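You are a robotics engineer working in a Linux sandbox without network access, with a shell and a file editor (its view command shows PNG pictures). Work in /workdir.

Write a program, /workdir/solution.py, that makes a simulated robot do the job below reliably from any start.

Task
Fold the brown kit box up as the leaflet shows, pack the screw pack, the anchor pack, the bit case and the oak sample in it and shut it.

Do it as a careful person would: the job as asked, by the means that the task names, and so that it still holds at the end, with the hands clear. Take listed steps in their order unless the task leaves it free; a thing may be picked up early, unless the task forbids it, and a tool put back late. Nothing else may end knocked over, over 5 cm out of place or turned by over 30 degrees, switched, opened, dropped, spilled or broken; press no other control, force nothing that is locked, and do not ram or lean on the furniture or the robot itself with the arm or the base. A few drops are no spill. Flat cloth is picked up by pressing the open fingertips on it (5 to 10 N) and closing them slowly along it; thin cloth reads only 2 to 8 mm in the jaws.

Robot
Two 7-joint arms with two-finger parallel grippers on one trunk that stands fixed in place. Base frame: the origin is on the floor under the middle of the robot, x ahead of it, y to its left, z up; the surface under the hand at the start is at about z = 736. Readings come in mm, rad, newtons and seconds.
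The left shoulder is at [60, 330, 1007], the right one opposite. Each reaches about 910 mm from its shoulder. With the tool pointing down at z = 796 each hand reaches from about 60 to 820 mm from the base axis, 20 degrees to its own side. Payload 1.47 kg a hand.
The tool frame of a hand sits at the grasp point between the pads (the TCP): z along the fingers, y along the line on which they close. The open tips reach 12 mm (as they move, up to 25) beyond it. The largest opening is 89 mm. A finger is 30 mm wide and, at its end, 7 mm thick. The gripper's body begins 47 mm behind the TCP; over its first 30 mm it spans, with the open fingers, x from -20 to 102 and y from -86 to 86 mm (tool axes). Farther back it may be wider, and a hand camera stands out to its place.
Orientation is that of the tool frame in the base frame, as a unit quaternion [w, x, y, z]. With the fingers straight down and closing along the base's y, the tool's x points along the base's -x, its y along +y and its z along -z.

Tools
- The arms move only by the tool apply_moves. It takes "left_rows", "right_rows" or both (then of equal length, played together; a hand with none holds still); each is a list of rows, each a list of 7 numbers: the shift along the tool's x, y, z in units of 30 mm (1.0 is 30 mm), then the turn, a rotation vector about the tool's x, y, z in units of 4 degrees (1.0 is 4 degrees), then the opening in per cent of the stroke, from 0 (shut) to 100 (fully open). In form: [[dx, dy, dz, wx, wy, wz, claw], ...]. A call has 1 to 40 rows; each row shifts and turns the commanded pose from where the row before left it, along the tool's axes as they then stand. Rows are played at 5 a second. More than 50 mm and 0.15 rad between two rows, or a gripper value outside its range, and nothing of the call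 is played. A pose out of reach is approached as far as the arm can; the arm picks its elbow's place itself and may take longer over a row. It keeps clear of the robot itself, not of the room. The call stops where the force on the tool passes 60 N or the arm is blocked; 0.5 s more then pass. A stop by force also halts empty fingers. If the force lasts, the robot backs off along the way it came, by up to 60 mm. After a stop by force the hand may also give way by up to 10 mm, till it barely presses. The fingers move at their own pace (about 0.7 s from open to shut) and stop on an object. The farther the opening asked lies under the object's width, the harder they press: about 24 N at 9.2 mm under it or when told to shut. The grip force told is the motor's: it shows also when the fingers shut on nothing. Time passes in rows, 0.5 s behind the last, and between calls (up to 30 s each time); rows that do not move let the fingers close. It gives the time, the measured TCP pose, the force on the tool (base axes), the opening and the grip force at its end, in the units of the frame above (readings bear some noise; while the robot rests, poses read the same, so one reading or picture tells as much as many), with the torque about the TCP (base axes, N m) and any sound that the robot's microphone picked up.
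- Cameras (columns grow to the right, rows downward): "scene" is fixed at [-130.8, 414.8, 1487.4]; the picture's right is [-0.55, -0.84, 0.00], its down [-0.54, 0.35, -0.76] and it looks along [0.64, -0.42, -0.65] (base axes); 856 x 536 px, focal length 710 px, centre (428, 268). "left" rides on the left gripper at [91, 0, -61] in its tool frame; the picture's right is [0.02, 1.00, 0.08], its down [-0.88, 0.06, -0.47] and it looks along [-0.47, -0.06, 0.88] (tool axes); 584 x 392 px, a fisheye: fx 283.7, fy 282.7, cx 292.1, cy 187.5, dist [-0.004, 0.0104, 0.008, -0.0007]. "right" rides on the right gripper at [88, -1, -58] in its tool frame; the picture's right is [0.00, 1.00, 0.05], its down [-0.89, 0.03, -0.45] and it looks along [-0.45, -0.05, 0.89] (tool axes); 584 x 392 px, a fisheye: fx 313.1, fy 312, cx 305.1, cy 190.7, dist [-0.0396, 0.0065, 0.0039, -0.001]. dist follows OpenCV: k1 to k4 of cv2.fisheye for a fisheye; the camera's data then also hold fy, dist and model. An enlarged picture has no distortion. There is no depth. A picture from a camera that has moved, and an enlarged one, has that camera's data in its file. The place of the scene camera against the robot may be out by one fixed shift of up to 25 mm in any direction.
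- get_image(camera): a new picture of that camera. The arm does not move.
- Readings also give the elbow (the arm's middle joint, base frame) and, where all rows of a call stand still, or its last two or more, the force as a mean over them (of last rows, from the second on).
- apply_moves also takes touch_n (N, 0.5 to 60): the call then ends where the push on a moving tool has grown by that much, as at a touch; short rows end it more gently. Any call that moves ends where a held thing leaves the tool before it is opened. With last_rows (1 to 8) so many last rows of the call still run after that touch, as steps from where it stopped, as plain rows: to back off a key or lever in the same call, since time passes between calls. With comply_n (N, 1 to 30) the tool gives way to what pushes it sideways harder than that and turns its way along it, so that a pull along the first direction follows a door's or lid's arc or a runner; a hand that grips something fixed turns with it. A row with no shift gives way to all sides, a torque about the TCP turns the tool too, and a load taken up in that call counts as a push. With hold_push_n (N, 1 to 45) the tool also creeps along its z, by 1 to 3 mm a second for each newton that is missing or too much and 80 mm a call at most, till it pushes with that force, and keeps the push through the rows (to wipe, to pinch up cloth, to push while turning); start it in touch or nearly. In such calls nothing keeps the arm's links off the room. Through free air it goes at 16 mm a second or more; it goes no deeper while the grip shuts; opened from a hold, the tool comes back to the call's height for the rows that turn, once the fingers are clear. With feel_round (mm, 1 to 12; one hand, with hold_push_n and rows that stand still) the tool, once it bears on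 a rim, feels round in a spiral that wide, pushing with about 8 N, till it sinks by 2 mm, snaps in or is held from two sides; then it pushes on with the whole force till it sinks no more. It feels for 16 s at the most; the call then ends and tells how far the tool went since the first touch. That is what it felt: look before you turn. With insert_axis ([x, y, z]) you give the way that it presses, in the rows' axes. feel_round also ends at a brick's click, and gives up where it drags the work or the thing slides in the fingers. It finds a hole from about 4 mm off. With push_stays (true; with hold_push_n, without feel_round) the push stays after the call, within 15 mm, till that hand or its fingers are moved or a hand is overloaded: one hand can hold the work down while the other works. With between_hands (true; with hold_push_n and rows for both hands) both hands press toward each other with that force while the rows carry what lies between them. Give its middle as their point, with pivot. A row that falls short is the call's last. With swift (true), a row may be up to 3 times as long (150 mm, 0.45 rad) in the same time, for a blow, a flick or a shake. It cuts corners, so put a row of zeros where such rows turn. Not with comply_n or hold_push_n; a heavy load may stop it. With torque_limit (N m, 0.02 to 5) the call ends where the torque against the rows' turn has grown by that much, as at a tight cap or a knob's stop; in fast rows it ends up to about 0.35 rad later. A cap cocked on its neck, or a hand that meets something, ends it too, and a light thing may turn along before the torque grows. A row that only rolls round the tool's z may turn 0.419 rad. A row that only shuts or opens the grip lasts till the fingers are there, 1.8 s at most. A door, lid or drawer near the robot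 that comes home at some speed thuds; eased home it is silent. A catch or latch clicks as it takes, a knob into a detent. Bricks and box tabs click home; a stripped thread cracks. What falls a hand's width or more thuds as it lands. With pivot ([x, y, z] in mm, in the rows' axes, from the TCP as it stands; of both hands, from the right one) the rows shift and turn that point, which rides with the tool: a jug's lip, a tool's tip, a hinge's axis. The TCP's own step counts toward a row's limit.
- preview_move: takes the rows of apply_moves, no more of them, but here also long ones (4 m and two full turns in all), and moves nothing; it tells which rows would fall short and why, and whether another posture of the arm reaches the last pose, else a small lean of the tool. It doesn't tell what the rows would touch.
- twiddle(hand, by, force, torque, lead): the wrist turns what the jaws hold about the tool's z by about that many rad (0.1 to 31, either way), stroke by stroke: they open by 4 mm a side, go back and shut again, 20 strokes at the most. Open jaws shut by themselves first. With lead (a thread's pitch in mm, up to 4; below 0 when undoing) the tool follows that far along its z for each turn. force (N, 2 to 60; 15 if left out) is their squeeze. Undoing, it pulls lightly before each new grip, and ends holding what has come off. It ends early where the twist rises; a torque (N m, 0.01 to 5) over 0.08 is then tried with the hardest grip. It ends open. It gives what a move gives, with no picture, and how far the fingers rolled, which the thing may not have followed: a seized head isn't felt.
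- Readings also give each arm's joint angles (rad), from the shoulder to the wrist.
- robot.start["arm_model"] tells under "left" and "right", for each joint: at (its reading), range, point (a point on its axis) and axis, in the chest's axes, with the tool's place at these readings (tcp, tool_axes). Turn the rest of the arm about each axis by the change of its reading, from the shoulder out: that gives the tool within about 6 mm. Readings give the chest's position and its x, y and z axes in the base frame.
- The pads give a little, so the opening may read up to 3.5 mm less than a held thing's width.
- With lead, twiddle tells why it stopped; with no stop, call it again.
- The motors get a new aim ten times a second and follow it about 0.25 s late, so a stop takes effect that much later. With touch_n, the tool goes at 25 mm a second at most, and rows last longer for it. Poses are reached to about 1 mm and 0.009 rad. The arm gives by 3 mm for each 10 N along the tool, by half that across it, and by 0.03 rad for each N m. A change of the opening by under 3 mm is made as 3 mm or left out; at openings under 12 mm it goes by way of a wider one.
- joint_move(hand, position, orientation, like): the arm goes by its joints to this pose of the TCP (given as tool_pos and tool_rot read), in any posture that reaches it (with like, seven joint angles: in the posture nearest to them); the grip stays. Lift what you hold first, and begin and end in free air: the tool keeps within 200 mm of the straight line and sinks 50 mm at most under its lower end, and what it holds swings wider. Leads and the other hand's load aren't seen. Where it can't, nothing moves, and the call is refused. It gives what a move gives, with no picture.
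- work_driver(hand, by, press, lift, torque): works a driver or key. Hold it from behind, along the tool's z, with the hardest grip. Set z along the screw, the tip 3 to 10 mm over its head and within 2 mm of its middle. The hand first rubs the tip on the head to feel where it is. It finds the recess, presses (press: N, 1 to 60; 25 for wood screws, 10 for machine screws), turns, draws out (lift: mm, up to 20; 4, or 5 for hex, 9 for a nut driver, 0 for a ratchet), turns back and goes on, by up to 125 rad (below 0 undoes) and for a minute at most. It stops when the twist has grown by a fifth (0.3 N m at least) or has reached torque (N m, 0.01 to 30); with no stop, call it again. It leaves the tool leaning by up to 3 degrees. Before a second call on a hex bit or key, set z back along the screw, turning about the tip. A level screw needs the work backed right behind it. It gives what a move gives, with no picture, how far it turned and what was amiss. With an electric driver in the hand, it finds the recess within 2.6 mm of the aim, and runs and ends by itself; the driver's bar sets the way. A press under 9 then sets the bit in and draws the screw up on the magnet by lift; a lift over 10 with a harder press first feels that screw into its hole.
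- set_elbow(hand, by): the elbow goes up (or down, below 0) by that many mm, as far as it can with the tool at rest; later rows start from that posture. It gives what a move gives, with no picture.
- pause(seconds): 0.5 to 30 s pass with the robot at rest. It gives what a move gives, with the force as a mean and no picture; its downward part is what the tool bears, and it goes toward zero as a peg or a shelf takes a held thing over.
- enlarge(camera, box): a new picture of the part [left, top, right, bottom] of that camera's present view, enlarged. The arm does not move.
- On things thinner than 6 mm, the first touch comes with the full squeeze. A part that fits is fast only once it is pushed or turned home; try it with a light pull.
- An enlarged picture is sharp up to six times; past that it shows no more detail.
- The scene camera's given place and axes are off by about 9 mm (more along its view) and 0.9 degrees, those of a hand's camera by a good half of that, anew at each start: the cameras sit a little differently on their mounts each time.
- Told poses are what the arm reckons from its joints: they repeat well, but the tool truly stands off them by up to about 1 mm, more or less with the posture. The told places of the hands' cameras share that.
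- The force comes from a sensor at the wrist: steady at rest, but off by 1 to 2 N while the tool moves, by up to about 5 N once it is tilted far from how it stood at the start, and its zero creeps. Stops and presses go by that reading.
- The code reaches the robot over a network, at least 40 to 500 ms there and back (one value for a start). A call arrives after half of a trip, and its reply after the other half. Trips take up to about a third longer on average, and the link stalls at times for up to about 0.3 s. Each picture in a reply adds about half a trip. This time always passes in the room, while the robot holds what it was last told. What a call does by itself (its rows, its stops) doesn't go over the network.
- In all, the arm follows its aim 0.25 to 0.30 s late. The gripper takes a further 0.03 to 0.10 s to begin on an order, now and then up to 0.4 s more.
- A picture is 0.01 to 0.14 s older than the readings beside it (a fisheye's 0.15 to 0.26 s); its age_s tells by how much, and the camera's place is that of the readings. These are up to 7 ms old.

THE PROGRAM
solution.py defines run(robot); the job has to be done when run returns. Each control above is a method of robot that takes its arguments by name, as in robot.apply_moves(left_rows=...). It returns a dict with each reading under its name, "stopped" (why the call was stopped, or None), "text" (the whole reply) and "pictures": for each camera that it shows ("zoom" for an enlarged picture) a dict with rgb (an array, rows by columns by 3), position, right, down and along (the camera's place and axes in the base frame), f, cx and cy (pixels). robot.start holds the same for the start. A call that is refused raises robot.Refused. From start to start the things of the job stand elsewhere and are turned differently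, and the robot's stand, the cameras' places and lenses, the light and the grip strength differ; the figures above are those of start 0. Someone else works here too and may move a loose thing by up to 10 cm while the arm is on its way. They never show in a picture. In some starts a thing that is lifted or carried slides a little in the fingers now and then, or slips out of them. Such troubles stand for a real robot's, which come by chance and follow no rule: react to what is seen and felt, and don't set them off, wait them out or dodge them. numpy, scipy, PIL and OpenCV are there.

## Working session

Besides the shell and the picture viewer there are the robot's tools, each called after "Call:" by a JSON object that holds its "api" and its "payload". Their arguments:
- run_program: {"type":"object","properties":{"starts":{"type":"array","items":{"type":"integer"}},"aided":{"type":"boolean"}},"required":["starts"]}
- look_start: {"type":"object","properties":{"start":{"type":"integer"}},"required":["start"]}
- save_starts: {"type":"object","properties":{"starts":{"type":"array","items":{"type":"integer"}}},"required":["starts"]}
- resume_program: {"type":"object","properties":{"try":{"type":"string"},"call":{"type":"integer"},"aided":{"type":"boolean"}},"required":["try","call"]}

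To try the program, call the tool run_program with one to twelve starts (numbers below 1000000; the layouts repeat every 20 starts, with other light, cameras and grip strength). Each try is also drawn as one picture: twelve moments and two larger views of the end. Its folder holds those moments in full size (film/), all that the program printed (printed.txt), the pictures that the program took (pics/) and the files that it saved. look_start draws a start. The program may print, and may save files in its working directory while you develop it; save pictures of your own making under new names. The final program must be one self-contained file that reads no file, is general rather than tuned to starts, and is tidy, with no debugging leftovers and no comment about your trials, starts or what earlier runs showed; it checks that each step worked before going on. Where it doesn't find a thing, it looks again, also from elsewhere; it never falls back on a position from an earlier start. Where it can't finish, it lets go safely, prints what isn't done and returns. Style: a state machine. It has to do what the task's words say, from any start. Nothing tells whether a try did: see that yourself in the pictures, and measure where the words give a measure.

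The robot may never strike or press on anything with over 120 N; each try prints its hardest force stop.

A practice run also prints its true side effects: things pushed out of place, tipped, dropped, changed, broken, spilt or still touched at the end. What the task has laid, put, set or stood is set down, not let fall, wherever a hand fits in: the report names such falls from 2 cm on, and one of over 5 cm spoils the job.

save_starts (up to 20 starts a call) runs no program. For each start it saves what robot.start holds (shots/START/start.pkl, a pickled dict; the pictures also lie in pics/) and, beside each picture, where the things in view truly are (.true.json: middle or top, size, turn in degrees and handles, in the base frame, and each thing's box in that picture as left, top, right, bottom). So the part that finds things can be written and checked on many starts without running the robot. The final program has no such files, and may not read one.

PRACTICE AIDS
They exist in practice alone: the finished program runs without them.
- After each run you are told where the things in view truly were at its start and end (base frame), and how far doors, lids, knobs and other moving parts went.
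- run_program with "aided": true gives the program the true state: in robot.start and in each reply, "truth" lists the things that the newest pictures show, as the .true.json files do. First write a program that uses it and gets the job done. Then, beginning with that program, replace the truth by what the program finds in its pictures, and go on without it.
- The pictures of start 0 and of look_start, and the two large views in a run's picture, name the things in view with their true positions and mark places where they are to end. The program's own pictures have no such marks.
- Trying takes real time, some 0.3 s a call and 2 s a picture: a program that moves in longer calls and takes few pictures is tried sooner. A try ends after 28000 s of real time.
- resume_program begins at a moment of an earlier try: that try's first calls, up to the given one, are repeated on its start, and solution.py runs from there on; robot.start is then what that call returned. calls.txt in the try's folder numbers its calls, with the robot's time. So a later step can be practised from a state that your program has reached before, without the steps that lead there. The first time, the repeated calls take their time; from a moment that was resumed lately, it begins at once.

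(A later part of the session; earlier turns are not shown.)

```bash
cd /workdir && head -20 runs/080_start330/calls.txt; echo ...; grep -n "^def \|^class \|    def " solution.py | sed -n 1,220p
```

```text
1 5.1 s joint_move
2 9.7 s joint_move
3 11.2 s apply_moves
4 13.3 s set_elbow
5 13.4 s get_image
6 13.7 s get_image
7 16.1 s apply_moves
8 16.2 s get_image
9 16.4 s get_image
10 18.4 s apply_moves
11 20.9 s apply_moves
12 21.1 s get_image
13 21.4 s get_image
14 24.4 s apply_moves
15 26.9 s apply_moves
16 27.2 s get_image
17 27.5 s get_image
18 29.8 s apply_moves
19 32.1 s apply_moves
20 33.9 s apply_moves
...
20:def sin(a):
24:def cos(a):
28:def bearing(v):
32:def wrap(a, period=360):
36:def vec(*v):
40:def norm(v):
44:def unit(v):
48:def turn(axis, angle):
52:class Frame:
55:    def __init__(self, origin=(0, 0, 0), axes=None):
59:    def out(self, points):
62:    def into(self, points):
65:    def __mul__(self, inner):
68:    def inverse(self):
72:def about(point, axis, angle):
78:class Trouble(Exception):
89:def blank_panels(w, d, h):
91:    def both_sides(*half):
108:        def mirrored(*corners):
123:class Shape:
127:    def __init__(self, values):
130:    def __getitem__(self, name):
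133:    def changed(self, values):
139:    def frame(self):
142:    def panels(self):
146:    def edges(self):
154:    def rim(self):
159:    def gap(self, points):
164:    def faces(self):
169:class Box(Shape):
173:    def size(self):
176:    def contains(self, thing):
179:    def panels(self):
199:class Thing(Shape):
203:    def __init__(self, name, values):
208:    def size(self):
211:    def distance(self, other):
214:    def misfit(self, known):
220:    def panels(self):
230:class View:
233:    def __init__(self, camera, picture, mount):
242:    def frame(self):
245:    def tone(self, hue):
248:    def project(self, points):
259:    def shows(self, pixels, margin=3):
265:    def cover(self, outlines):
274:    def hide(self, shape):
278:    def hue_of(self, shape):
284:    def level(self, shape):
295:def grow(mask, cells):
300:def sample(image, pixels):
305:def edge_points(edges, index, along, face):
310:class Outline:
313:    def __init__(self, view, shape, search):
326:        def across(image, offsets):
359:    def misses(self, edges):
366:def fit(shape, views, doubts, searches, mounts=()):
375:    def adopt(values):
380:    def misses(values):
399:def overlap_with(views, shape):
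405:def climb(shape, views, steps):
418:class TopView:
421:    def __init__(self, low, high, z, pitch):
426:    def lay(self, view, image):
431:    def cell(self, points):
434:    def place(self, cells):
437:    def cover(self, outlines):
443:    def tint(self, view, box):
462:def spot_blank(views, table_z):
484:def edge_pair(view, frame, size, span):
501:def fit_block(thing, view):
517:def credible(things, view):
523:def spot_in_box(view, box, name):
530:def spot_on_table(view, box, name):
568:class TableMap:
571:    def __init__(self, views, box, things):
588:        def depth(mask):
593:    def clearance(self, points):
598:    def margin(self, points):
602:    def fences(self):
620:def tip_length(opening):
625:def pointing(camera, lean=(0, 0)):
632:def tool_at(tip, axes, claw=0, pad=None):
643:def against(crease, along, normal, axes, radius, length):
651:class Link:
654:    def __init__(self, robot):
660:    def call(self, control, **arguments):
669:    def look(self, camera):
672:    def move(self, paths, step=20, swing=7, wait=0, elbow=150, **options):
721:class Hand:
724:    def __init__(self, link, name, site):
731:    def pose(self):
736:    def here(self):
740:    def width(self):
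744:    def force(self):
747:    def tip(self, pad=None):
750:    def shifted(self, *shifts):
753:    def placed(self, goals):
756:    def move(self, *goals, **options):
759:    def jaws(self, claw):
762:    def grips(self, thickness):
765:    def grip_wall(self, tip, axes, thickness):
774:    def draw_back(self, by):
777:    def release(self, by=24):
782:    def touch(self, depth, step=3, force=3):
786:    def push(self, direction, force, *goals, **options):
790:    def elbow_swing(self):
795:    def raise_elbow(self, limit):
800:    def travel(self, *goals, wait=0):
803:    def wrist_turn(self, pose):
807:    def cruise(self, goal):
809:        def over(pose):
820:    def jump(self, pose):
828:    def reach_left(self, tcp, fingers):
841:def choose_place(box, table, needs):
849:    def carried(points, places):
854:    def lack(amounts):
875:def crowding(pose, opening, points, margin):
888:def choose_grip(hand, thing, clearance, obstacles, caution):
919:def choose_spot(hand, table, obstacles):
940:class Wall:
943:    def __init__(self, hand, crease, away, camera):
946:    def pad(self, out, up, lean=6, claw=100):
950:    def on(self, angle, radius, lean=8, claw=100):
955:    def point(self, folds, lengths, outside=0):
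960:    def pinch(self, folds, lengths, claw=0):
964:    def fork(self, radius, folds, lengths):
970:    def arc(self, radius, *angles):
975:    def pad_distance(self):
978:    def pry(self, length):
999:    def seize(self, length, radius):
1009:def polar(angle, radius):
1013:def chain(folds, lengths, outside=0):
1018:class Load(namedtuple('Load', 'hand thing grip width')):
1021:    def thing_now(self):
1025:    def held(self):
1028:    def check(self):
1032:    def plain(self):
1037:class Bench:
1040:    def __init__(self, robot):
1050:    def site(self):
1053:    def end(self, hand):
1057:    def together(self, paths, **options):
1060:    def note(self, values):
1063:    def look_with_both(self, x, y, spread, z, camera, lean):
1070:    def note_things(self, views, fallen=None):
1083:    def lookout(self, hand, x=0, height=150):
1087:    def parked(self, hand):
1090:    def park(self, hand):
1094:    def look(self, hand):
1100:    def recognise(self, views, folds=()):
1115:    def locate(self, hand, *folds):
1125:    def other(self, hand):
1128:    def drag(self, needs):
1155:    def hold(self, hand, brace=vec()):
1173:    def let_go(self):
1179:class Job(Bench):
1182:    def survey(self):
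1211:    def side_wall(self, away):
1214:    def fold_side(self, away):
1241:    def fold_far_side(self):
1244:    def fold_near_side(self):
1247:    def fold_ears(self, hand, angle, wait, rest):
1251:        def behind(s, a, radius=36, z=15):
1276:    def fold_back_ears(self):
1279:    def fold_front_ears(self):
1282:    def front_wall(self):
1285:    def crease_inner_wall(self):
1305:    def roll_front_wall(self):
1316:        def corner(a, fold, span, swing=-15):
1324:        def fork(fold, lean, short):
1354:    def lock_tabs(self):
1368:    def grip_front_wall(self):
1371:    def back_wall(self):
1374:    def raise_back_wall(self):
1396:    def wing_path(self, s):
1403:        def behind(angle, radius, lean_out, lean_own):
1417:    def fold_wings(self):
1438:    def grip_lid(self):
1451:    def slide(self, needs):
1461:    def fold_flap(self):
1484:    def search(self, name):
1498:    def close_in(self, name):
1507:        def clearance(points):
1510:        def over(back, claw=None):
1513:        def blocked(back, wait=0):
1539:    def pick(self, name):
1555:    def lower(self, place, shifts=((0, 0),)):
1574:    def set_aside(self):
1582:    def slot(self, thing):
1595:    def pack(self, name):
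1618:    def shut_lid(self):
1623:        def backstop(out, up):
1626:        def behind(a, lid, claw, off):
1629:        def fork(lid):
1632:        def on_flap(lid, flap, short, off=0):
1666:    def withdraw(self):
1697:def run(robot):
```

```bash
cd /workdir && cmp solution.py runs/080_start330/solution.py && echo identical_to_tested; sed -n 1484,1720p solution.py
```

```text
identical_to_tested
    def search(self, name):
        """Look for a thing all over the table, and then in the box, into which it may have fallen."""
        for hand in self.hands:
            self.park(hand)
        for _ in SEARCH_VIEWS:
            x, spread, lean = SEARCH_VIEWS[self.searched[name] % len(SEARCH_VIEWS)]
            self.searched[name] += 1
            if name in self.note_things(self.look_with_both(x, 50, spread, self.box['z'] + 240, (1, 0), (-lean, 0))):
                return
        self.park(self.back_hand)
        self.front_hand.cruise(tool_at(Z * 160, pointing(self.far), 100))
        if name not in self.note_things([self.look(self.front_hand)], name):
            raise Trouble(f'the {name} was not found')

    def close_in(self, name):
        """Close in on a thing in two looks and grip it.  Returns the load, or None if it has to be tried anew."""
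        just_seen = name not in self.things
        if just_seen:
            self.search(name)
        thing = self.things[name]
        hand, fallen = self.hands[int(thing['y'] < 0)], name if self.box.contains(thing) else None
        others = [other for other in (*self.things.values(), *self.packed.values()) if other is not thing]

        def clearance(points):
            return np.min([np.abs(self.box.gap(points)) - 2 * WALL_TOP, *[other.gap(points) for other in others]])

        def over(back, claw=None):
            return Goal(self.site().inverse() * thing.frame * grip.stance * Frame(-Z * back), claw)

        def blocked(back, wait=0):
            touched = hand.move(over(back), step=5, wait=wait, touch_n=5)
            self.blocked[name] += touched
            return touched

        obstacles = np.vstack([self.box.rim(), self.table.fences()])
        grip = choose_grip(hand, thing, clearance, obstacles, caution=1 + self.blocked[name] % 3)
        self.park(self.other(hand))
        hand.cruise(over(130, 100))
        for back in (130, 50):
            if blocked(back, wait=2):
                return None
            if seen := self.note_things([self.look(hand)], fallen).get(name):
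                turned = wrap(seen['yaw'] - thing['yaw'], 180)
                if abs(turned) > 15 or seen.distance(thing) > 25:
                    return None
                thing, just_seen = seen.changed({'yaw': thing['yaw'] + turned}), True
        if not just_seen:
            del self.things[name]
            return None
        hand.move(over(50, grip.opening / STROKE), wait=2)
        if blocked(0):
            hand.draw_back(10)
        hand.jaws(0)
        return Load(hand, self.things.pop(name), grip.squared, hand.width) if hand.width > 12 else None

    def pick(self, name):
        """Lift a thing, unless it has fallen into the box where the fingers have no room."""
        for _ in range(5):
            try:
                self.load = self.close_in(name)
            except Trouble:
                self.things.pop(name, None)
                raise
            if self.load:
                self.blocked.clear()
                self.load.hand.draw_back(50)
                self.load.check()
                return
        if name not in self.things or not self.box.contains(self.things[name]):
            raise Trouble(f'the {name} could not be gripped')

    def lower(self, place, shifts=((0, 0),)):
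        """Lower the load to a place in the box's frame until it rests, and let go.  The shifts dodge obstacles."""
        load, hand = self.load, self.load.hand
        for shift in shifts:
            above, below = [Goal(Frame((*shift, z)) * place * load.grip) for z in (27, -5)]
            hand.move(above, step=25)
            load.check()
            hand.move(below, step=3, touch_n=4)
            height = hand.here.origin[2] - (place * load.grip).origin[2]
            if height < 8:
                break
        if height > 22:
            raise Trouble(f'something is in the way of the {load.thing.name}')
        hand.push(-Z, 3, wait=4)
        thing = load.thing_now().changed({'z': self.box['z'] + place.origin[2]})
        self.load = None
        hand.release(8)
        return thing

    def set_aside(self):
        """Set the load down on the table, where it can be gripped from above."""
        hand, thing = self.load.hand, self.load.thing_now()
        spot = choose_spot(hand, self.table, self.box.rim())
        place = self.site().inverse() * Frame(spot, thing.frame.axes)
        hand.cruise(Goal(Frame(Z * 50) * place * self.load.grip))
        self.things[thing.name] = self.lower(place)

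    def slot(self, thing):
        """Where a thing goes on the box's floor: three side by side, and the bit case across behind them."""
        w, d, _ = self.box.size
        known = {**self.things, **self.packed, thing.name: thing}
        screws, anchors, bits, oak = [(known[n]['length'], known[n]['width']) if n in known else THINGS[n][:2]
                                      for n in THINGS]
        side = w / 2 - np.clip((w - screws[1] - anchors[1] - oak[1]) / 2 - 13, 17, 24)
        slack = d - 26 - screws[0] - bits[1]
        row, middle = 17 + slack / 4 + (screws[0] - d) / 2, (anchors[1] - screws[1]) / 2
        x, y, yaw = dict(zip(THINGS, ((side - screws[1] / 2, row, 90), (anchors[1] / 2 - side, row, 90),
                                      (middle, (d - bits[1]) / 2 - 9 - slack / 4, 0), (middle, row, 90))))[thing.name]
        return Frame((x, y, CARD), turn(Z, yaw))

    def pack(self, name):
        self.pick(name)
        if self.load and not self.load.plain():
            self.set_aside()
            self.pick(name)
        if not self.load:
            print(f'The {name} slipped into the box and was left where it fell.')
            self.packed[name] = self.things.pop(name)
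            return
        hand, thing, grip, width = self.load
        place = self.slot(thing.changed({'width': width + 1}))
        if (place * grip).axes[:, 0] @ (self.far + self.end(hand)) < 0:
            place = place * Frame(axes=turn(Z, 180))
        hand.cruise(Goal(Frame(Z * 140 - place.origin) * place * grip))
        self.load.check()
        if not self.recognise([self.look(each) for each in self.hands]):
            self.park(self.back_hand)
            self.locate(self.front_hand)
            self.park(self.other(hand))
            hand.cruise(Goal(Frame(Z * 140) * place * grip))
        hand.travel(Goal(Frame(Z * (self.box['h'] + 20)) * place * grip))
        self.packed[name] = self.lower(place, ((0, 0), (4, 3), (-4, 3), (0, -5), (0, 0)))

    def shut_lid(self):
        """One hand swings the lid over; the other backs the box up, then leads the flap in behind the front wall."""
        _, d, h = self.box.size
        front, back, wall = self.front_hand, self.back_hand, self.back_wall()

        def backstop(out, up):
            return tool_at((0, -d / 2 - out, up), pointing(self.far, -Y * 56))

        def behind(a, lid, claw, off):
            return tool_at(wall.point((a, lid), (h, 66), off), pointing(self.far, Y * 52), claw, -Y)

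        def fork(lid):
            return wall.fork(h - 7, (90, lid), (h, 66))

        def on_flap(lid, flap, short, off=0):
            """The fingertips on the flap, `short` of its free edge."""
            off += CARD / 2 + 5 * abs(sin(lid + flap - 135))
            return tool_at(wall.point((90, lid, flap), (h, d - 10, h - 9 - short), off), pointing(self.far, -Y * 45))

        self.park(back)
        self.locate(front)
        front.travel(backstop(40, 90), backstop(20, h - 14))
        front.move(backstop(5, h - 14))
        back.travel(tool_at((0, d / 2 + 230, 220), pointing(self.far, Y * 30)),
                    tool_at((0, d / 2 + 220, 50), pointing(self.far, Y * 52)))
        back.move(behind(30, 0, 0, 12), behind(41, 8, 0, 8), behind(60, 15, 20, 7), behind(78, 30, 50, 5),
                  behind(88, 45, 70, 3))
        back.move(fork(55), step=8)
        front.move(backstop(45, 40), tool_at((0, -d / 2 - 45, h + 120), pointing(self.far, -Y * 45)),
                   on_flap(55, 43, 11, 20), step=30)
        free = front.force
        for folds in ((55, 43, 11), (55, 60, 11), (56, 80, 11), (57, 100, 12), (59, 110, 14)):
            front.move(on_flap(*folds), step=8)
        for above_wall, flap, short in ((20, 108, 14), (6, 106, 14), (-4, 104, 15), (-14, 98, 22)):
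            lid, give = np.degrees(np.arccos((h - 9 + above_wall) / (d - 10))), 0.5 * (front.force - free)[1]
            self.together({front: [on_flap(lid, flap, short, give)], back: [fork(lid)]}, step=6, swing=3)
        front.move(*front.shifted((0, -25, 5)))
        for lid in (85, 90, 92):
            back.move(fork(lid), step=4)
        back.move(*back.shifted((0, 5, 5), (0, 40, 100)))
        self.note({name: 90 for name in LID_PARTS})
        self.park(back)
        front.move(*front.shifted((0, -20, 80)))
        self.locate(front, 'back', 'lid')
        self.park(front)
        if self.box['back'] + self.box['lid'] < 172:
            raise Trouble('the lid did not stay shut')

    def withdraw(self):
        """Set down what is carried, let go of the box and lift both hands clear."""
        if self.load and self.load.held():
            with suppress(Trouble):
                self.set_aside()
        self.load = self.holder = None
        for hand in self.hands:
            with suppress(Trouble):
                if hand.claw < 15 and hand.width > CARD / 2:
                    hand.release()
                hand.move(*hand.shifted(Z * max(0, 130 - hand.tip()[2])), step=25)


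STATES = [
    (Job.survey, 'finding the box'),
    (Job.fold_far_side, 'folding the far side wall'),
    (Job.fold_near_side, 'folding the near side wall'),
    (Job.fold_back_ears, 'folding the back ears'),
    (Job.fold_front_ears, 'folding the front ears'),
    (Job.crease_inner_wall, 'creasing the inner wall'),
    (Job.roll_front_wall, 'rolling the front wall'),
    (Job.lock_tabs, 'locking the tabs'),
    (Job.raise_back_wall, 'raising the back wall'),
    (Job.fold_wings, "folding the lid's wings"),
    (Job.fold_flap, "folding the lid's flap"),
    *[(partial(Job.pack, name=name), f'packing the {name}') for name in THINGS],
    (Job.shut_lid, 'shutting the lid'),
]
ATTEMPTS = 4


def run(robot):
    job, state, failures = Job(robot), 0, Counter()
    while state < len(STATES):
        try:
            STATES[state][0](job)
            state += 1
        except Trouble as trouble:
            failures[state] += 1
            job.withdraw()
            if failures[state] == ATTEMPTS:
                print(f'Stopped, because {trouble}. Not done: {", ".join(words for _, words in STATES[state:])}.')
                return
```

```bash
cd /workdir && for d in runs/080_start33*; do echo "== $d"; awk '{c=$4; if(c=="get_image")printf "I"; else if(c=="apply_moves")printf "."; else if(c=="joint_move")printf "J"; else if(c=="set_elbow")printf "e"; else if(c=="preview_move")printf "p"; else printf "?"} END{print ""}' $d/calls.txt; done; ls runs/080_start338/pics | tail -40 | tr '\n' ' '; cat dev/mont.py
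```

```text
== runs/080_start330
JJ.eII.II..II..II.......I.I............I.I...........I.I....I.I............I.I...........I.I....I.I......I.II......I.I......I.II..........................I..I.I......I.I..................................I..I..........I..I................................................I..I....I.I.......II........I.I.....II.........I.I......II........I.I.......II......I.I..........................I..I.
== runs/080_start331
JJ.eII.II..II..II............I.I....I.I............I.I......I.I.e...........I.I...........I.I....I.I......I.eII......I.I......I.II.........................I..I......I.I..................................I..I.........e.I..I....................e..........................I..I...e.I.I.......II.........I.I.....II.........I.I.....II..........I..I.I.......II......I.I...........................I..I.
== runs/080_start332
JJ.eII.II..II..II.............I.I....I.I............I.I...........I.I....I.I............I.I...........I.I....I.I......I.II...e...I.I......I.II...................................I..I......I.I..................................I..I.........ee.I..I...............................................I..I.e..I.I......II.........e..I.I........II.........I.I......II.........I.I.....II......I.I..........................I..I.
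== runs/080_start333
JJ.eII.II..II..II.......I.I............I.I...........I.I....I.I............I.I...........I.I.........I.I....I.I......I.II...e...I.I......I.II.........................I..I......I.I.................................I..I..........I..I................................................I..I..I.I.....II.........I.I.....eII...........I.I......II.........I.I.....II......I.I..........................I..I.
== runs/080_start334
JJ.eII.II..II..II.....e.e.......I.I....I.I............I.I.......I.I............I.I...........I.I....I.I......I.II......I.I......I.II....................I..I......I.I.................................I..I..........I..I...............................................I..I....I.I.......II........e.I.I......II.........I.I............II.....I.I.....II.........I.I......II......I.I..........................I..I.
== runs/080_start335
JJ.eII.II..II..II....e...I.I............I.I......I.I............I.I...........I.I....I.I......I.II......I.I......I.II....................I..I.......I.I..................................I..I..........I..I................................................I..I..I.I.....II........e.I.I......II...........I.I......II........I.I......II.......I.I...........................I..I.
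== runs/080_start336
JJ.eII.II..II..II.......I.I............I.I......I.I.ee...........I.I...........I.I....I.I......I.II...........I.I....I.I..e....I.eII....................I..I......I.I................................I..eeI.........ee.I..I..............................................I..I....I.I.....II.........I....I.I.............I.I......II.......e..I.I.....II...........I.I........II......I.I.e.........................e.I..I.
== runs/080_start337
JJ.eII.II..II..II....e...I.I............I.I...........I.I....I.I............I.I...........I.I....I.I......I.II...........I.I....I.I.e..e...I.II....................I..I......I.I..................................I..I.e.........I..I.........................e.....................I..I...I.I..I.I......II...............ee.II.eeeII.eeeeII.II...........II.II.eeII.eeeII.II...I...I.I........II.........I..I.I............II....I.I......II..........I.I...........II......I.I.......II..........I.I.......II......I.I...e.......................I..I.
== runs/080_start338
JJ.eII.II..II..II............I.I....I.I............I.I...........I.I....I.I............I.I...........I.I....I.I......I.II......I.I......I.II....................I..I......I.I.................................I..I..........I..I................................................I..I..I.I.....II.........I.I.....II..........I.I.....eII...........I.I............e.eII....I.I.......II......I.I...e.......................I..I.
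== runs/080_start339
JJ.eII.II..II..II.......I.I............I.I...........I.I....I.I............I.I...........I.I....I.I......I.II......I.I.e..e...I.II.........................I..I......I.I.eI.................................I..eI..........I..I..............................................I..I.....I.I...........e..II.....I.I.......II.......e..I.I.....II.........I.I.....II.........I.I.....II......I.I.ee.........................I..I.
342_right.json 342_right.png 344_right.json 344_right.png 350_left.json 350_left.png 351_right.json 351_right.png 363_right.json 363_right.png 365_right.json 365_right.png 373_left.json 373_left.png 374_right.json 374_right.png 386_left.json 386_left.png 388_left.json 388_left.png 405_left.json 405_left.png 406_right.json 406_right.png 411_left.json 411_left.png 414_left.json 414_left.png 422_left.json 422_left.png 423_right.json 423_right.png 430_right.json 430_right.png 432_left.json 432_left.png 461_right.json 461_right.png 464_left.json 464_left.png import sys
from PIL import Image, ImageDraw
out,cols,w,*fs=sys.argv[1:]; cols=int(cols); w=int(w)
ims=[Image.open(f).convert('RGB') for f in fs]
h=max(int(i.height*w/i.width) for i in ims)
M=Image.new('RGB',(cols*w,h*((len(ims)+cols-1)//cols)))
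for k,i in enumerate(ims):
    j=i.resize((w,int(i.height*w/i.width)),Image.LANCZOS); ImageDraw.Draw(j).text((3,3),fs[k].split('/')[-1][:-4],fill=(255,0,0)); M.paste(j,((k%cols)*w,(k//cols)*h))
M.save(out)
```

```bash
cd /workdir && for s in 334 336 338 339; do fs=$(ls runs/080_start$s/pics/*.png | grep -v scene | tail -24); python3 dev/mont.py /tmp/chk_$s.png 6 320 $fs; done; ls /tmp/chk_*
```

```text
/tmp/chk_334.png
/tmp/chk_336.png
/tmp/chk_338.png
/tmp/chk_339.png
```

View /tmp/chk_334.png

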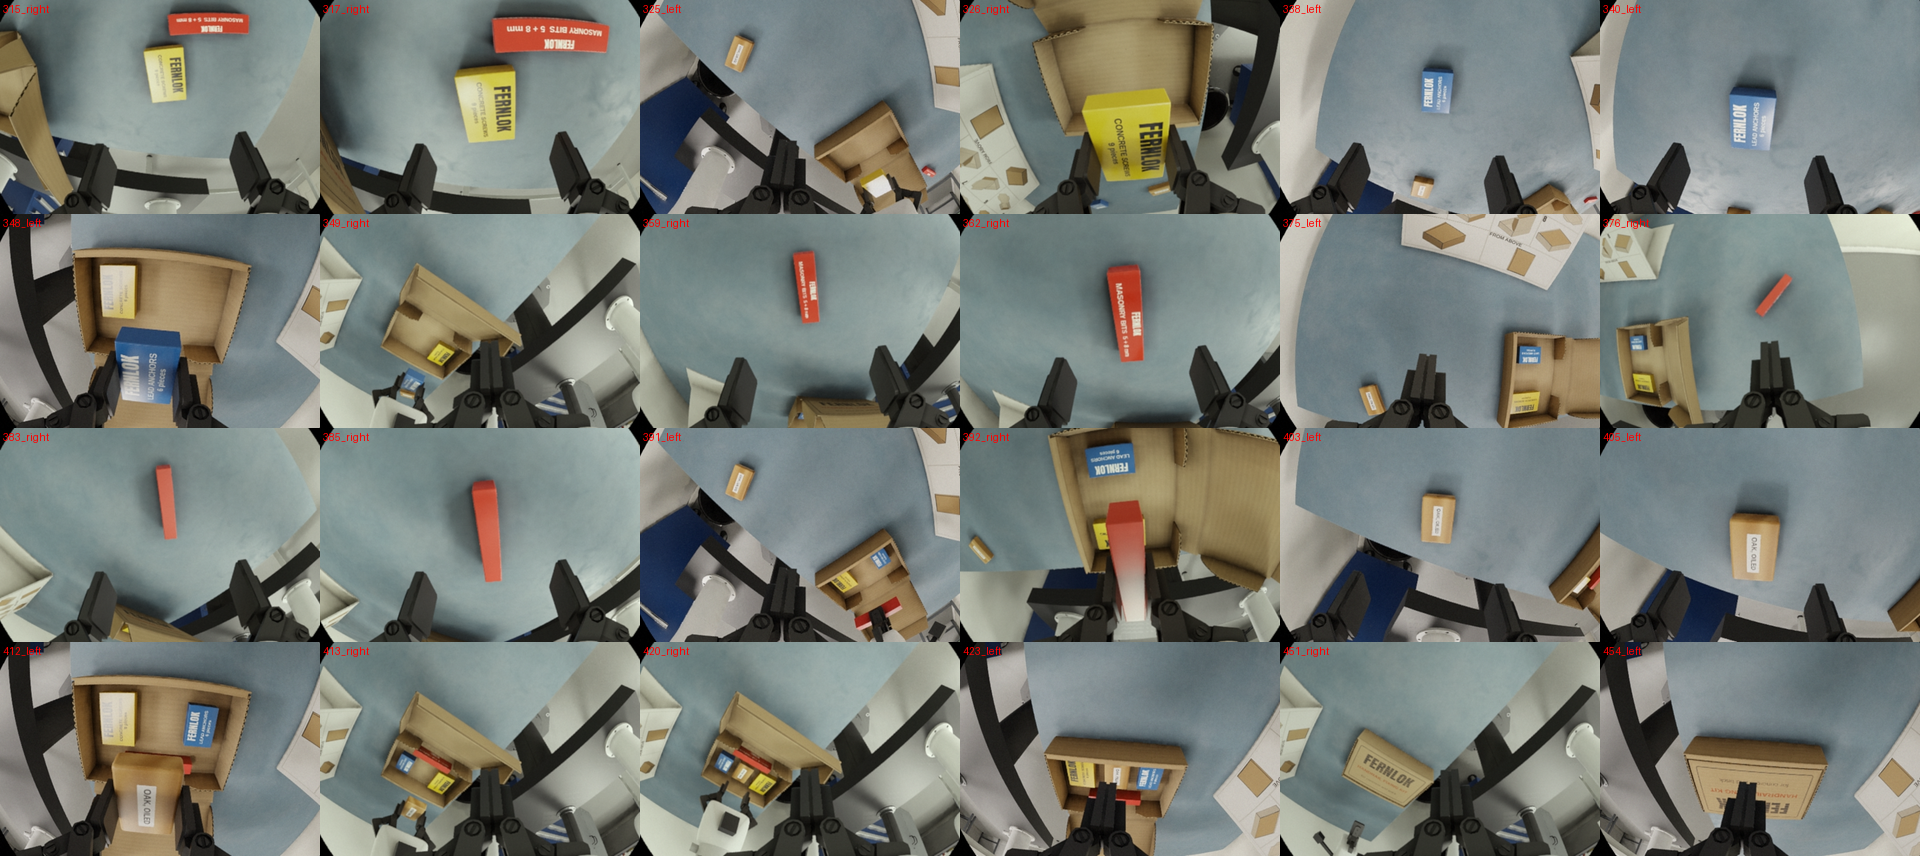

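View /tmp/chk_336.png

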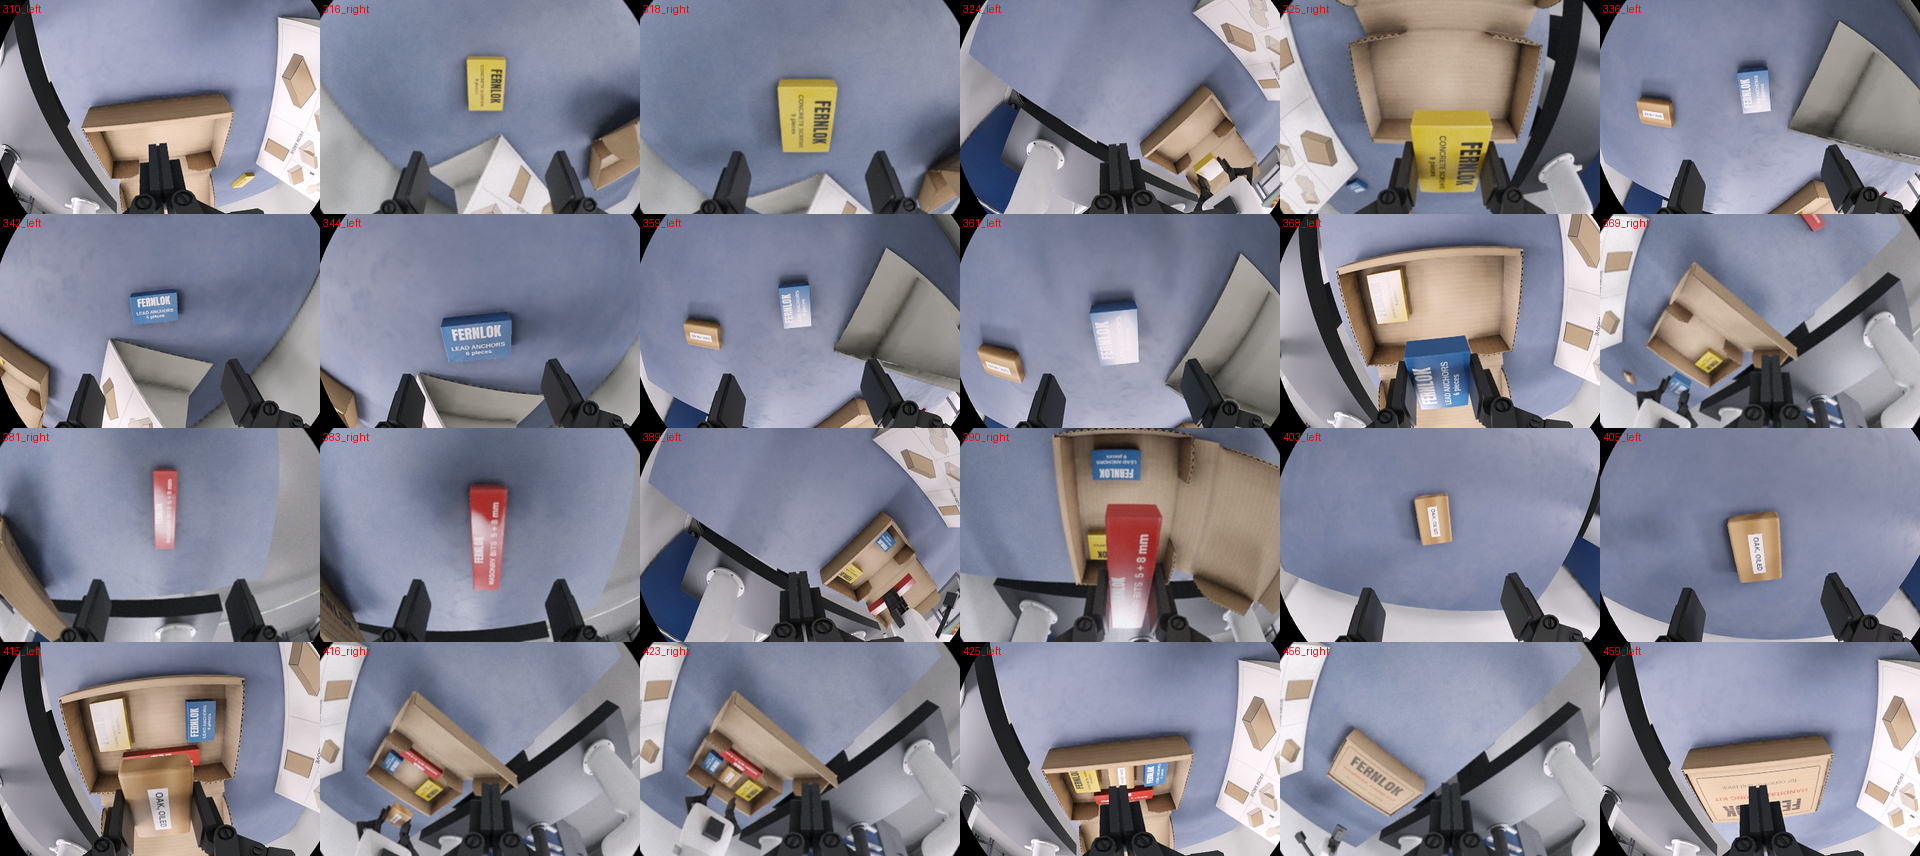

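View /tmp/chk_338.png

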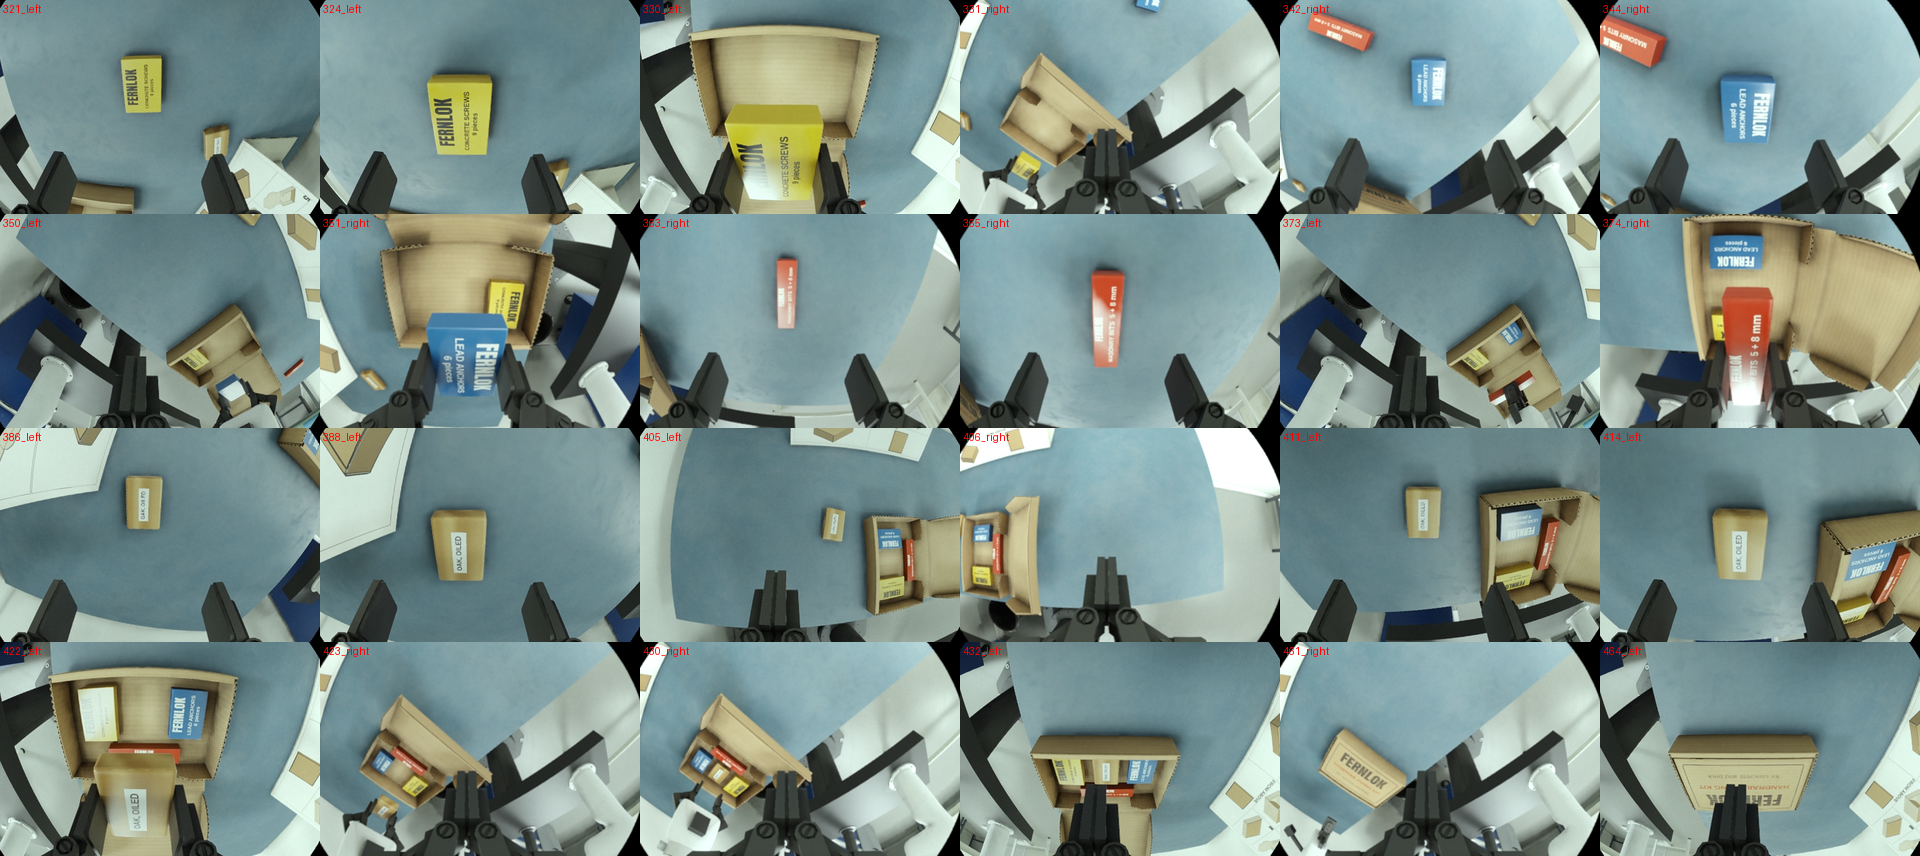

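View /tmp/chk_339.png

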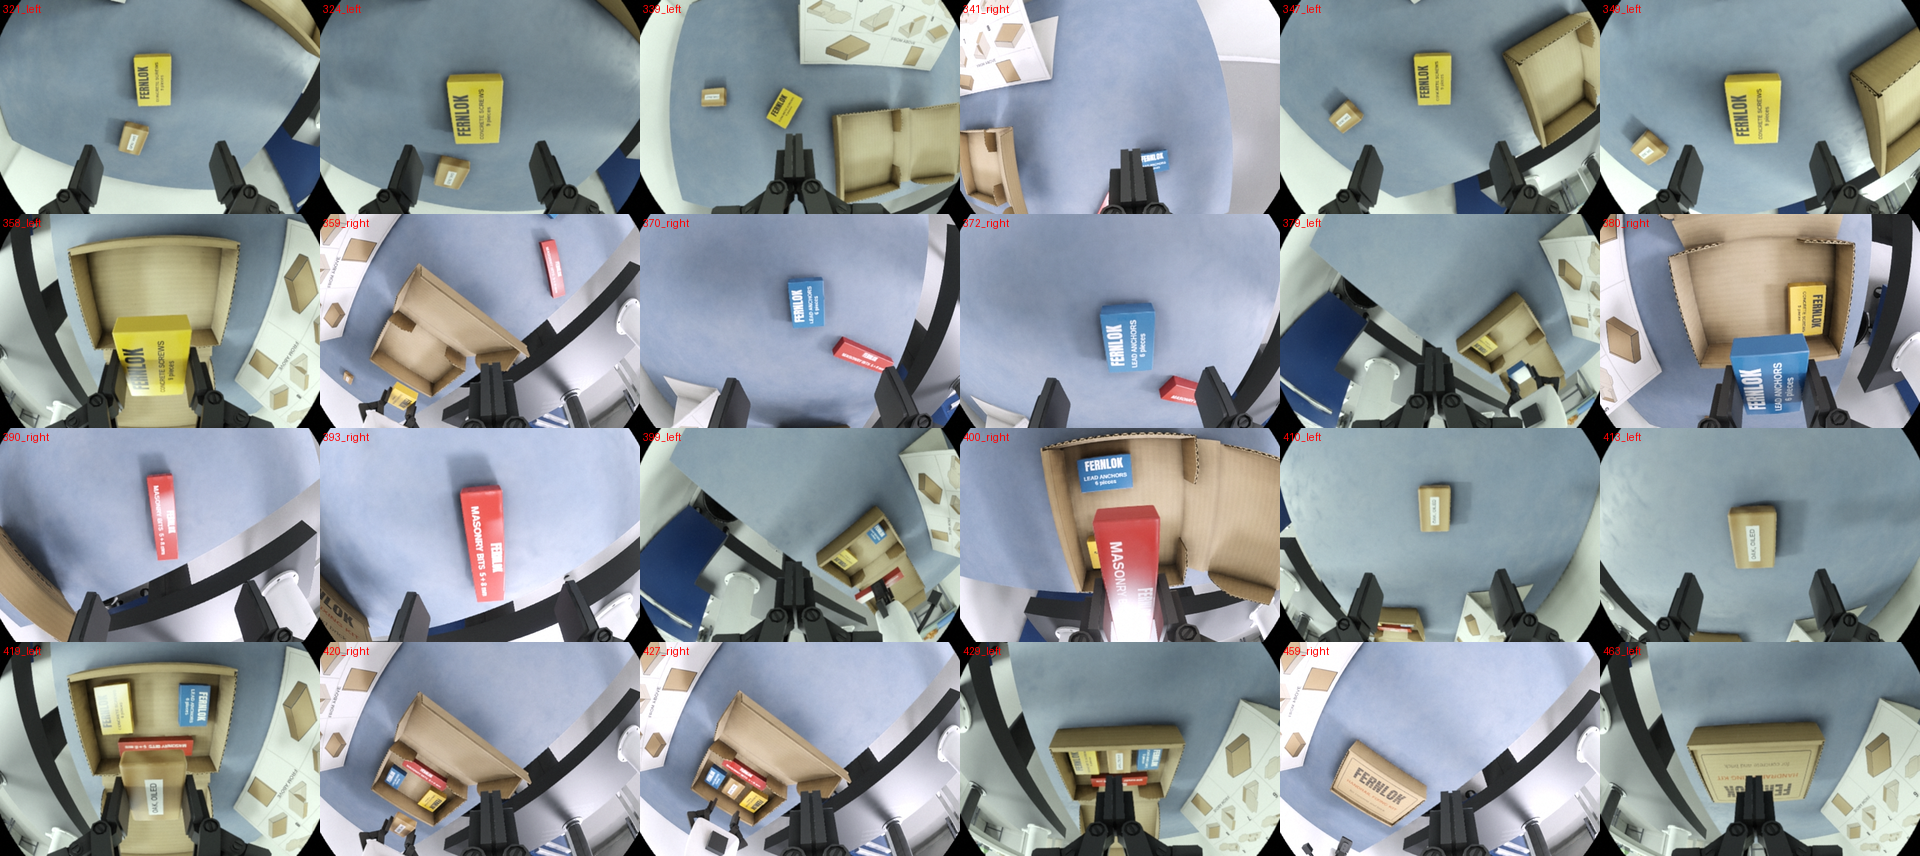

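```bash
cd /workdir && p=runs/080_start334/pics; q=runs/080_start331/pics; python3 dev/mont.py /tmp/chk_b.png 3 640 $p/362_right.png $p/385_right.png $p/392_right.png $p/413_right.png $p/423_left.png $p/451_right.png $(ls $q/*.png | grep -v scene | tail -9 | head -3); tail -3 runs/080_start334/calls.txt
```

```text
403 786.5 s apply_moves
404 786.8 s get_image
405 790.3 s apply_moves
```

View /workdir/runs/080_start334/film.png

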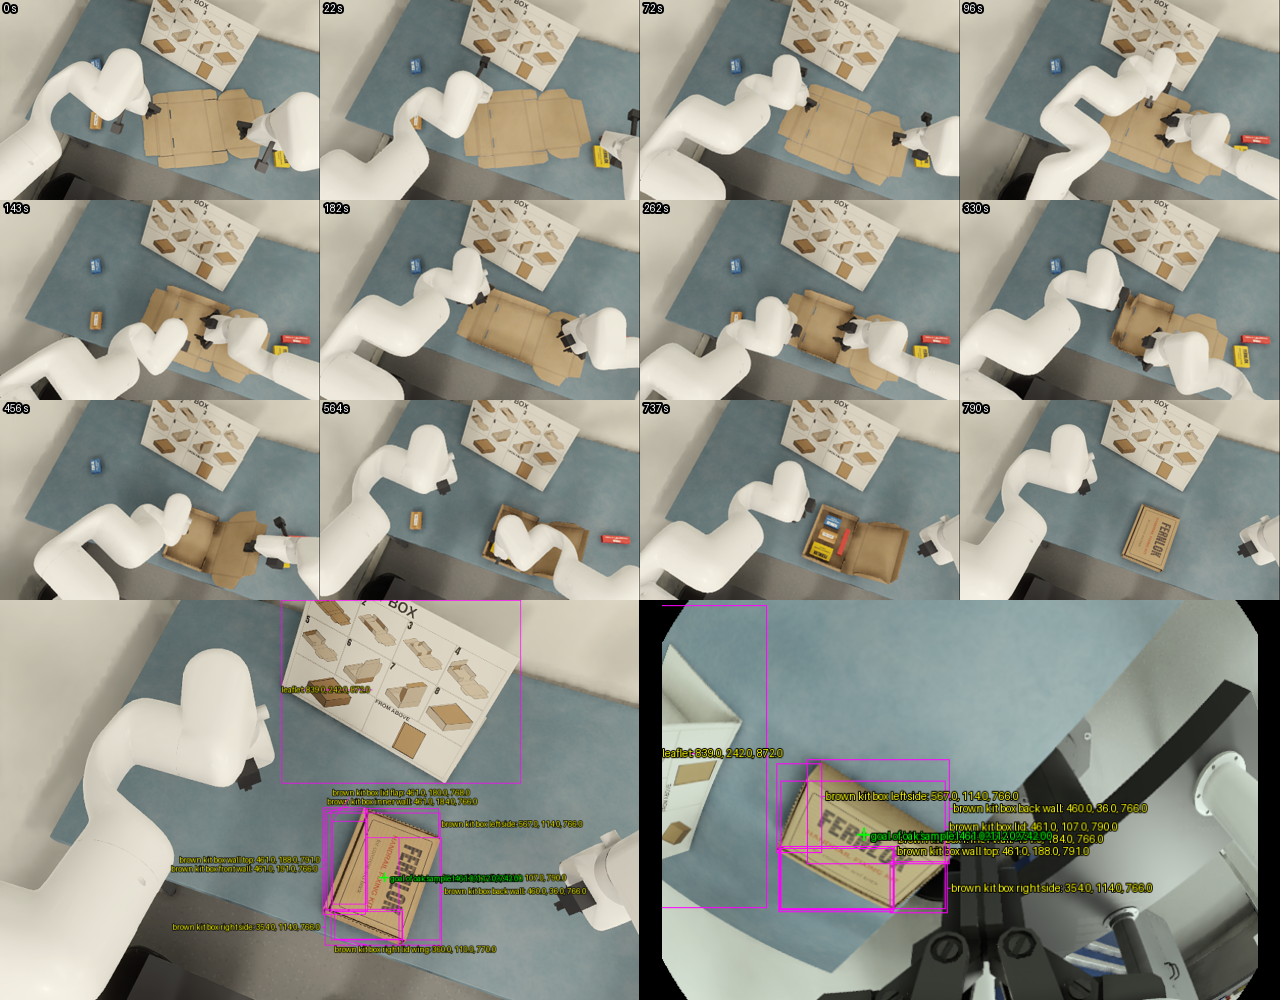

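View /tmp/chk_b.png

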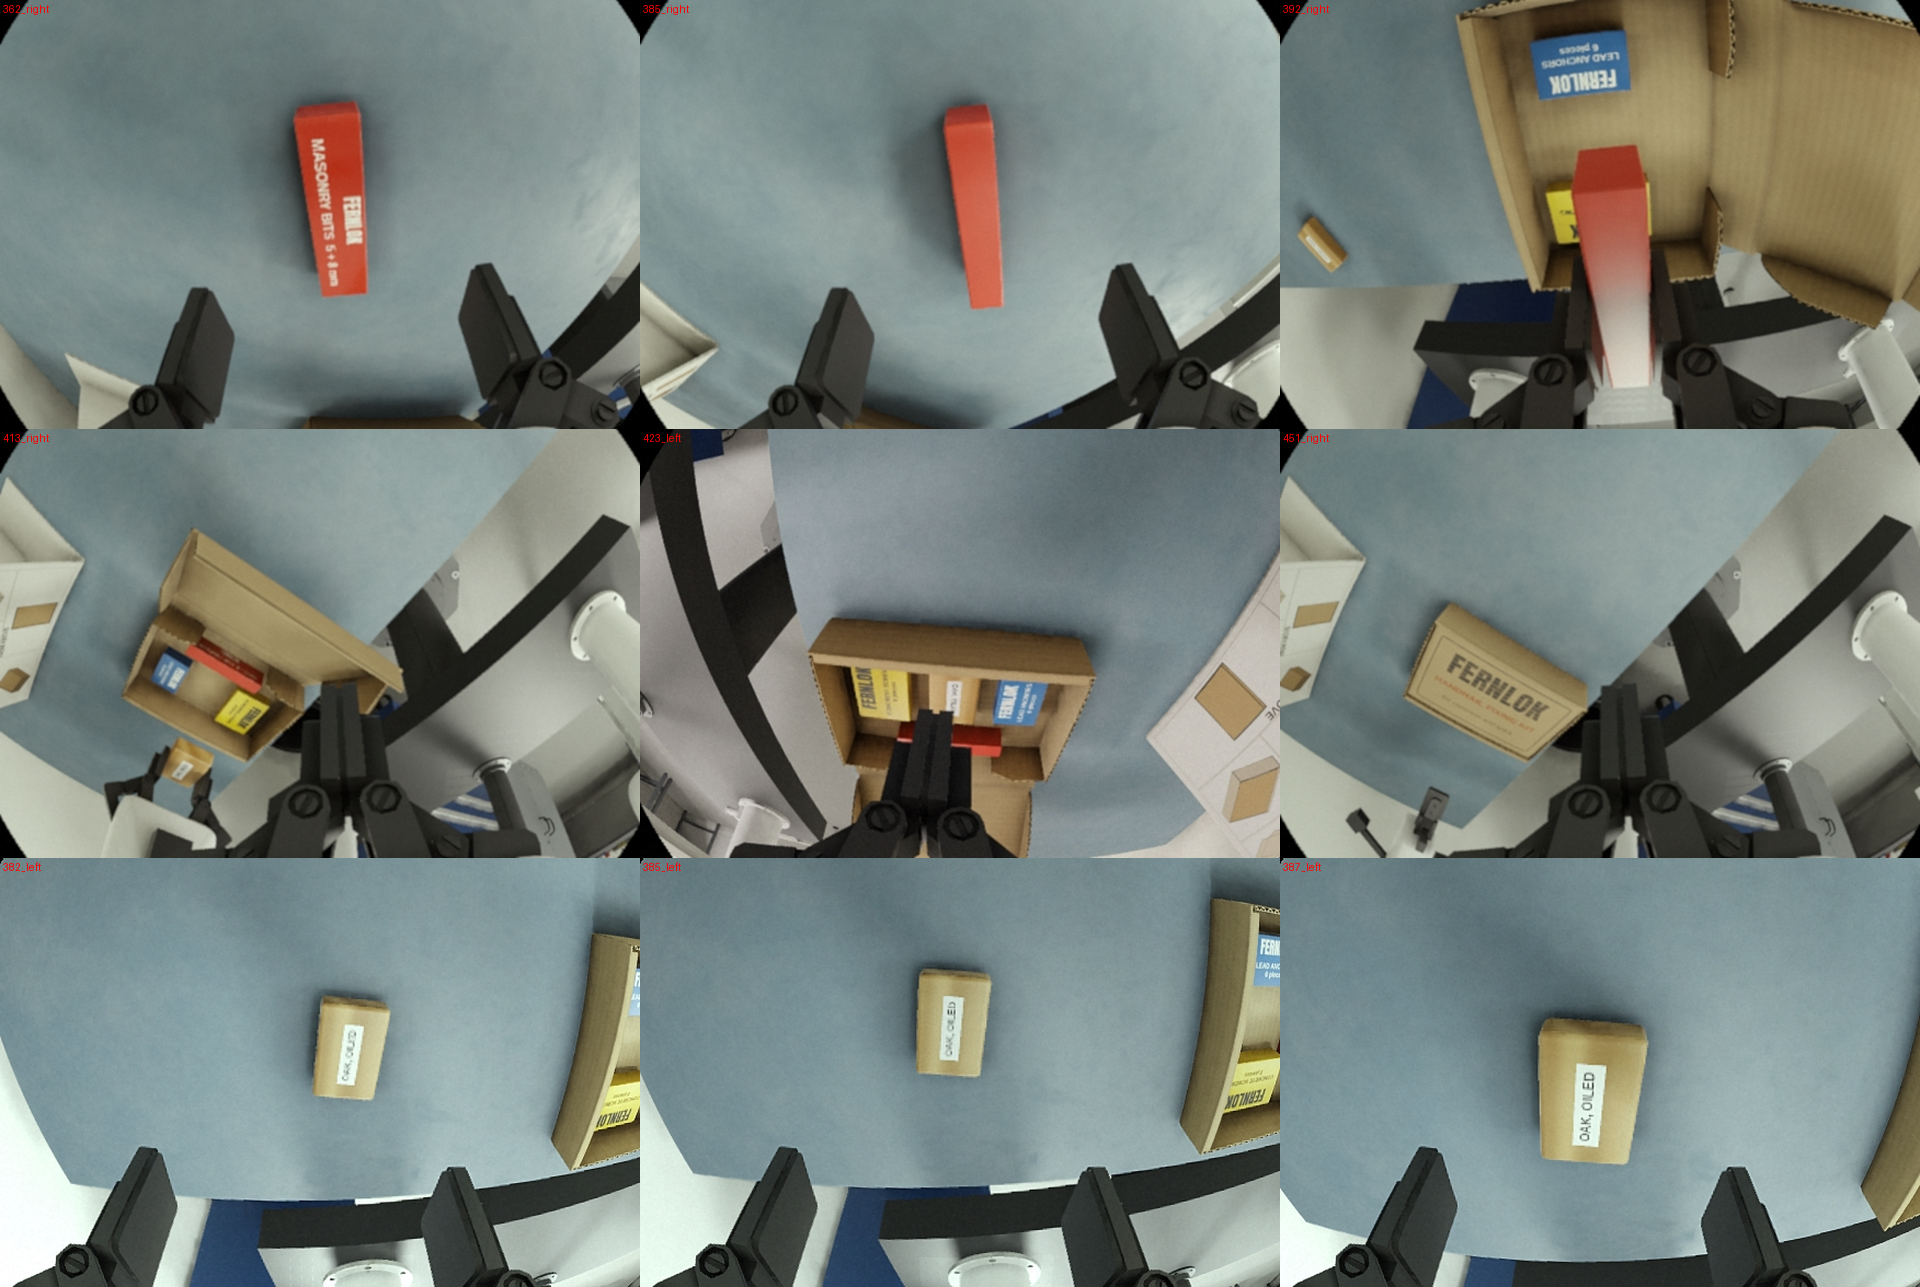

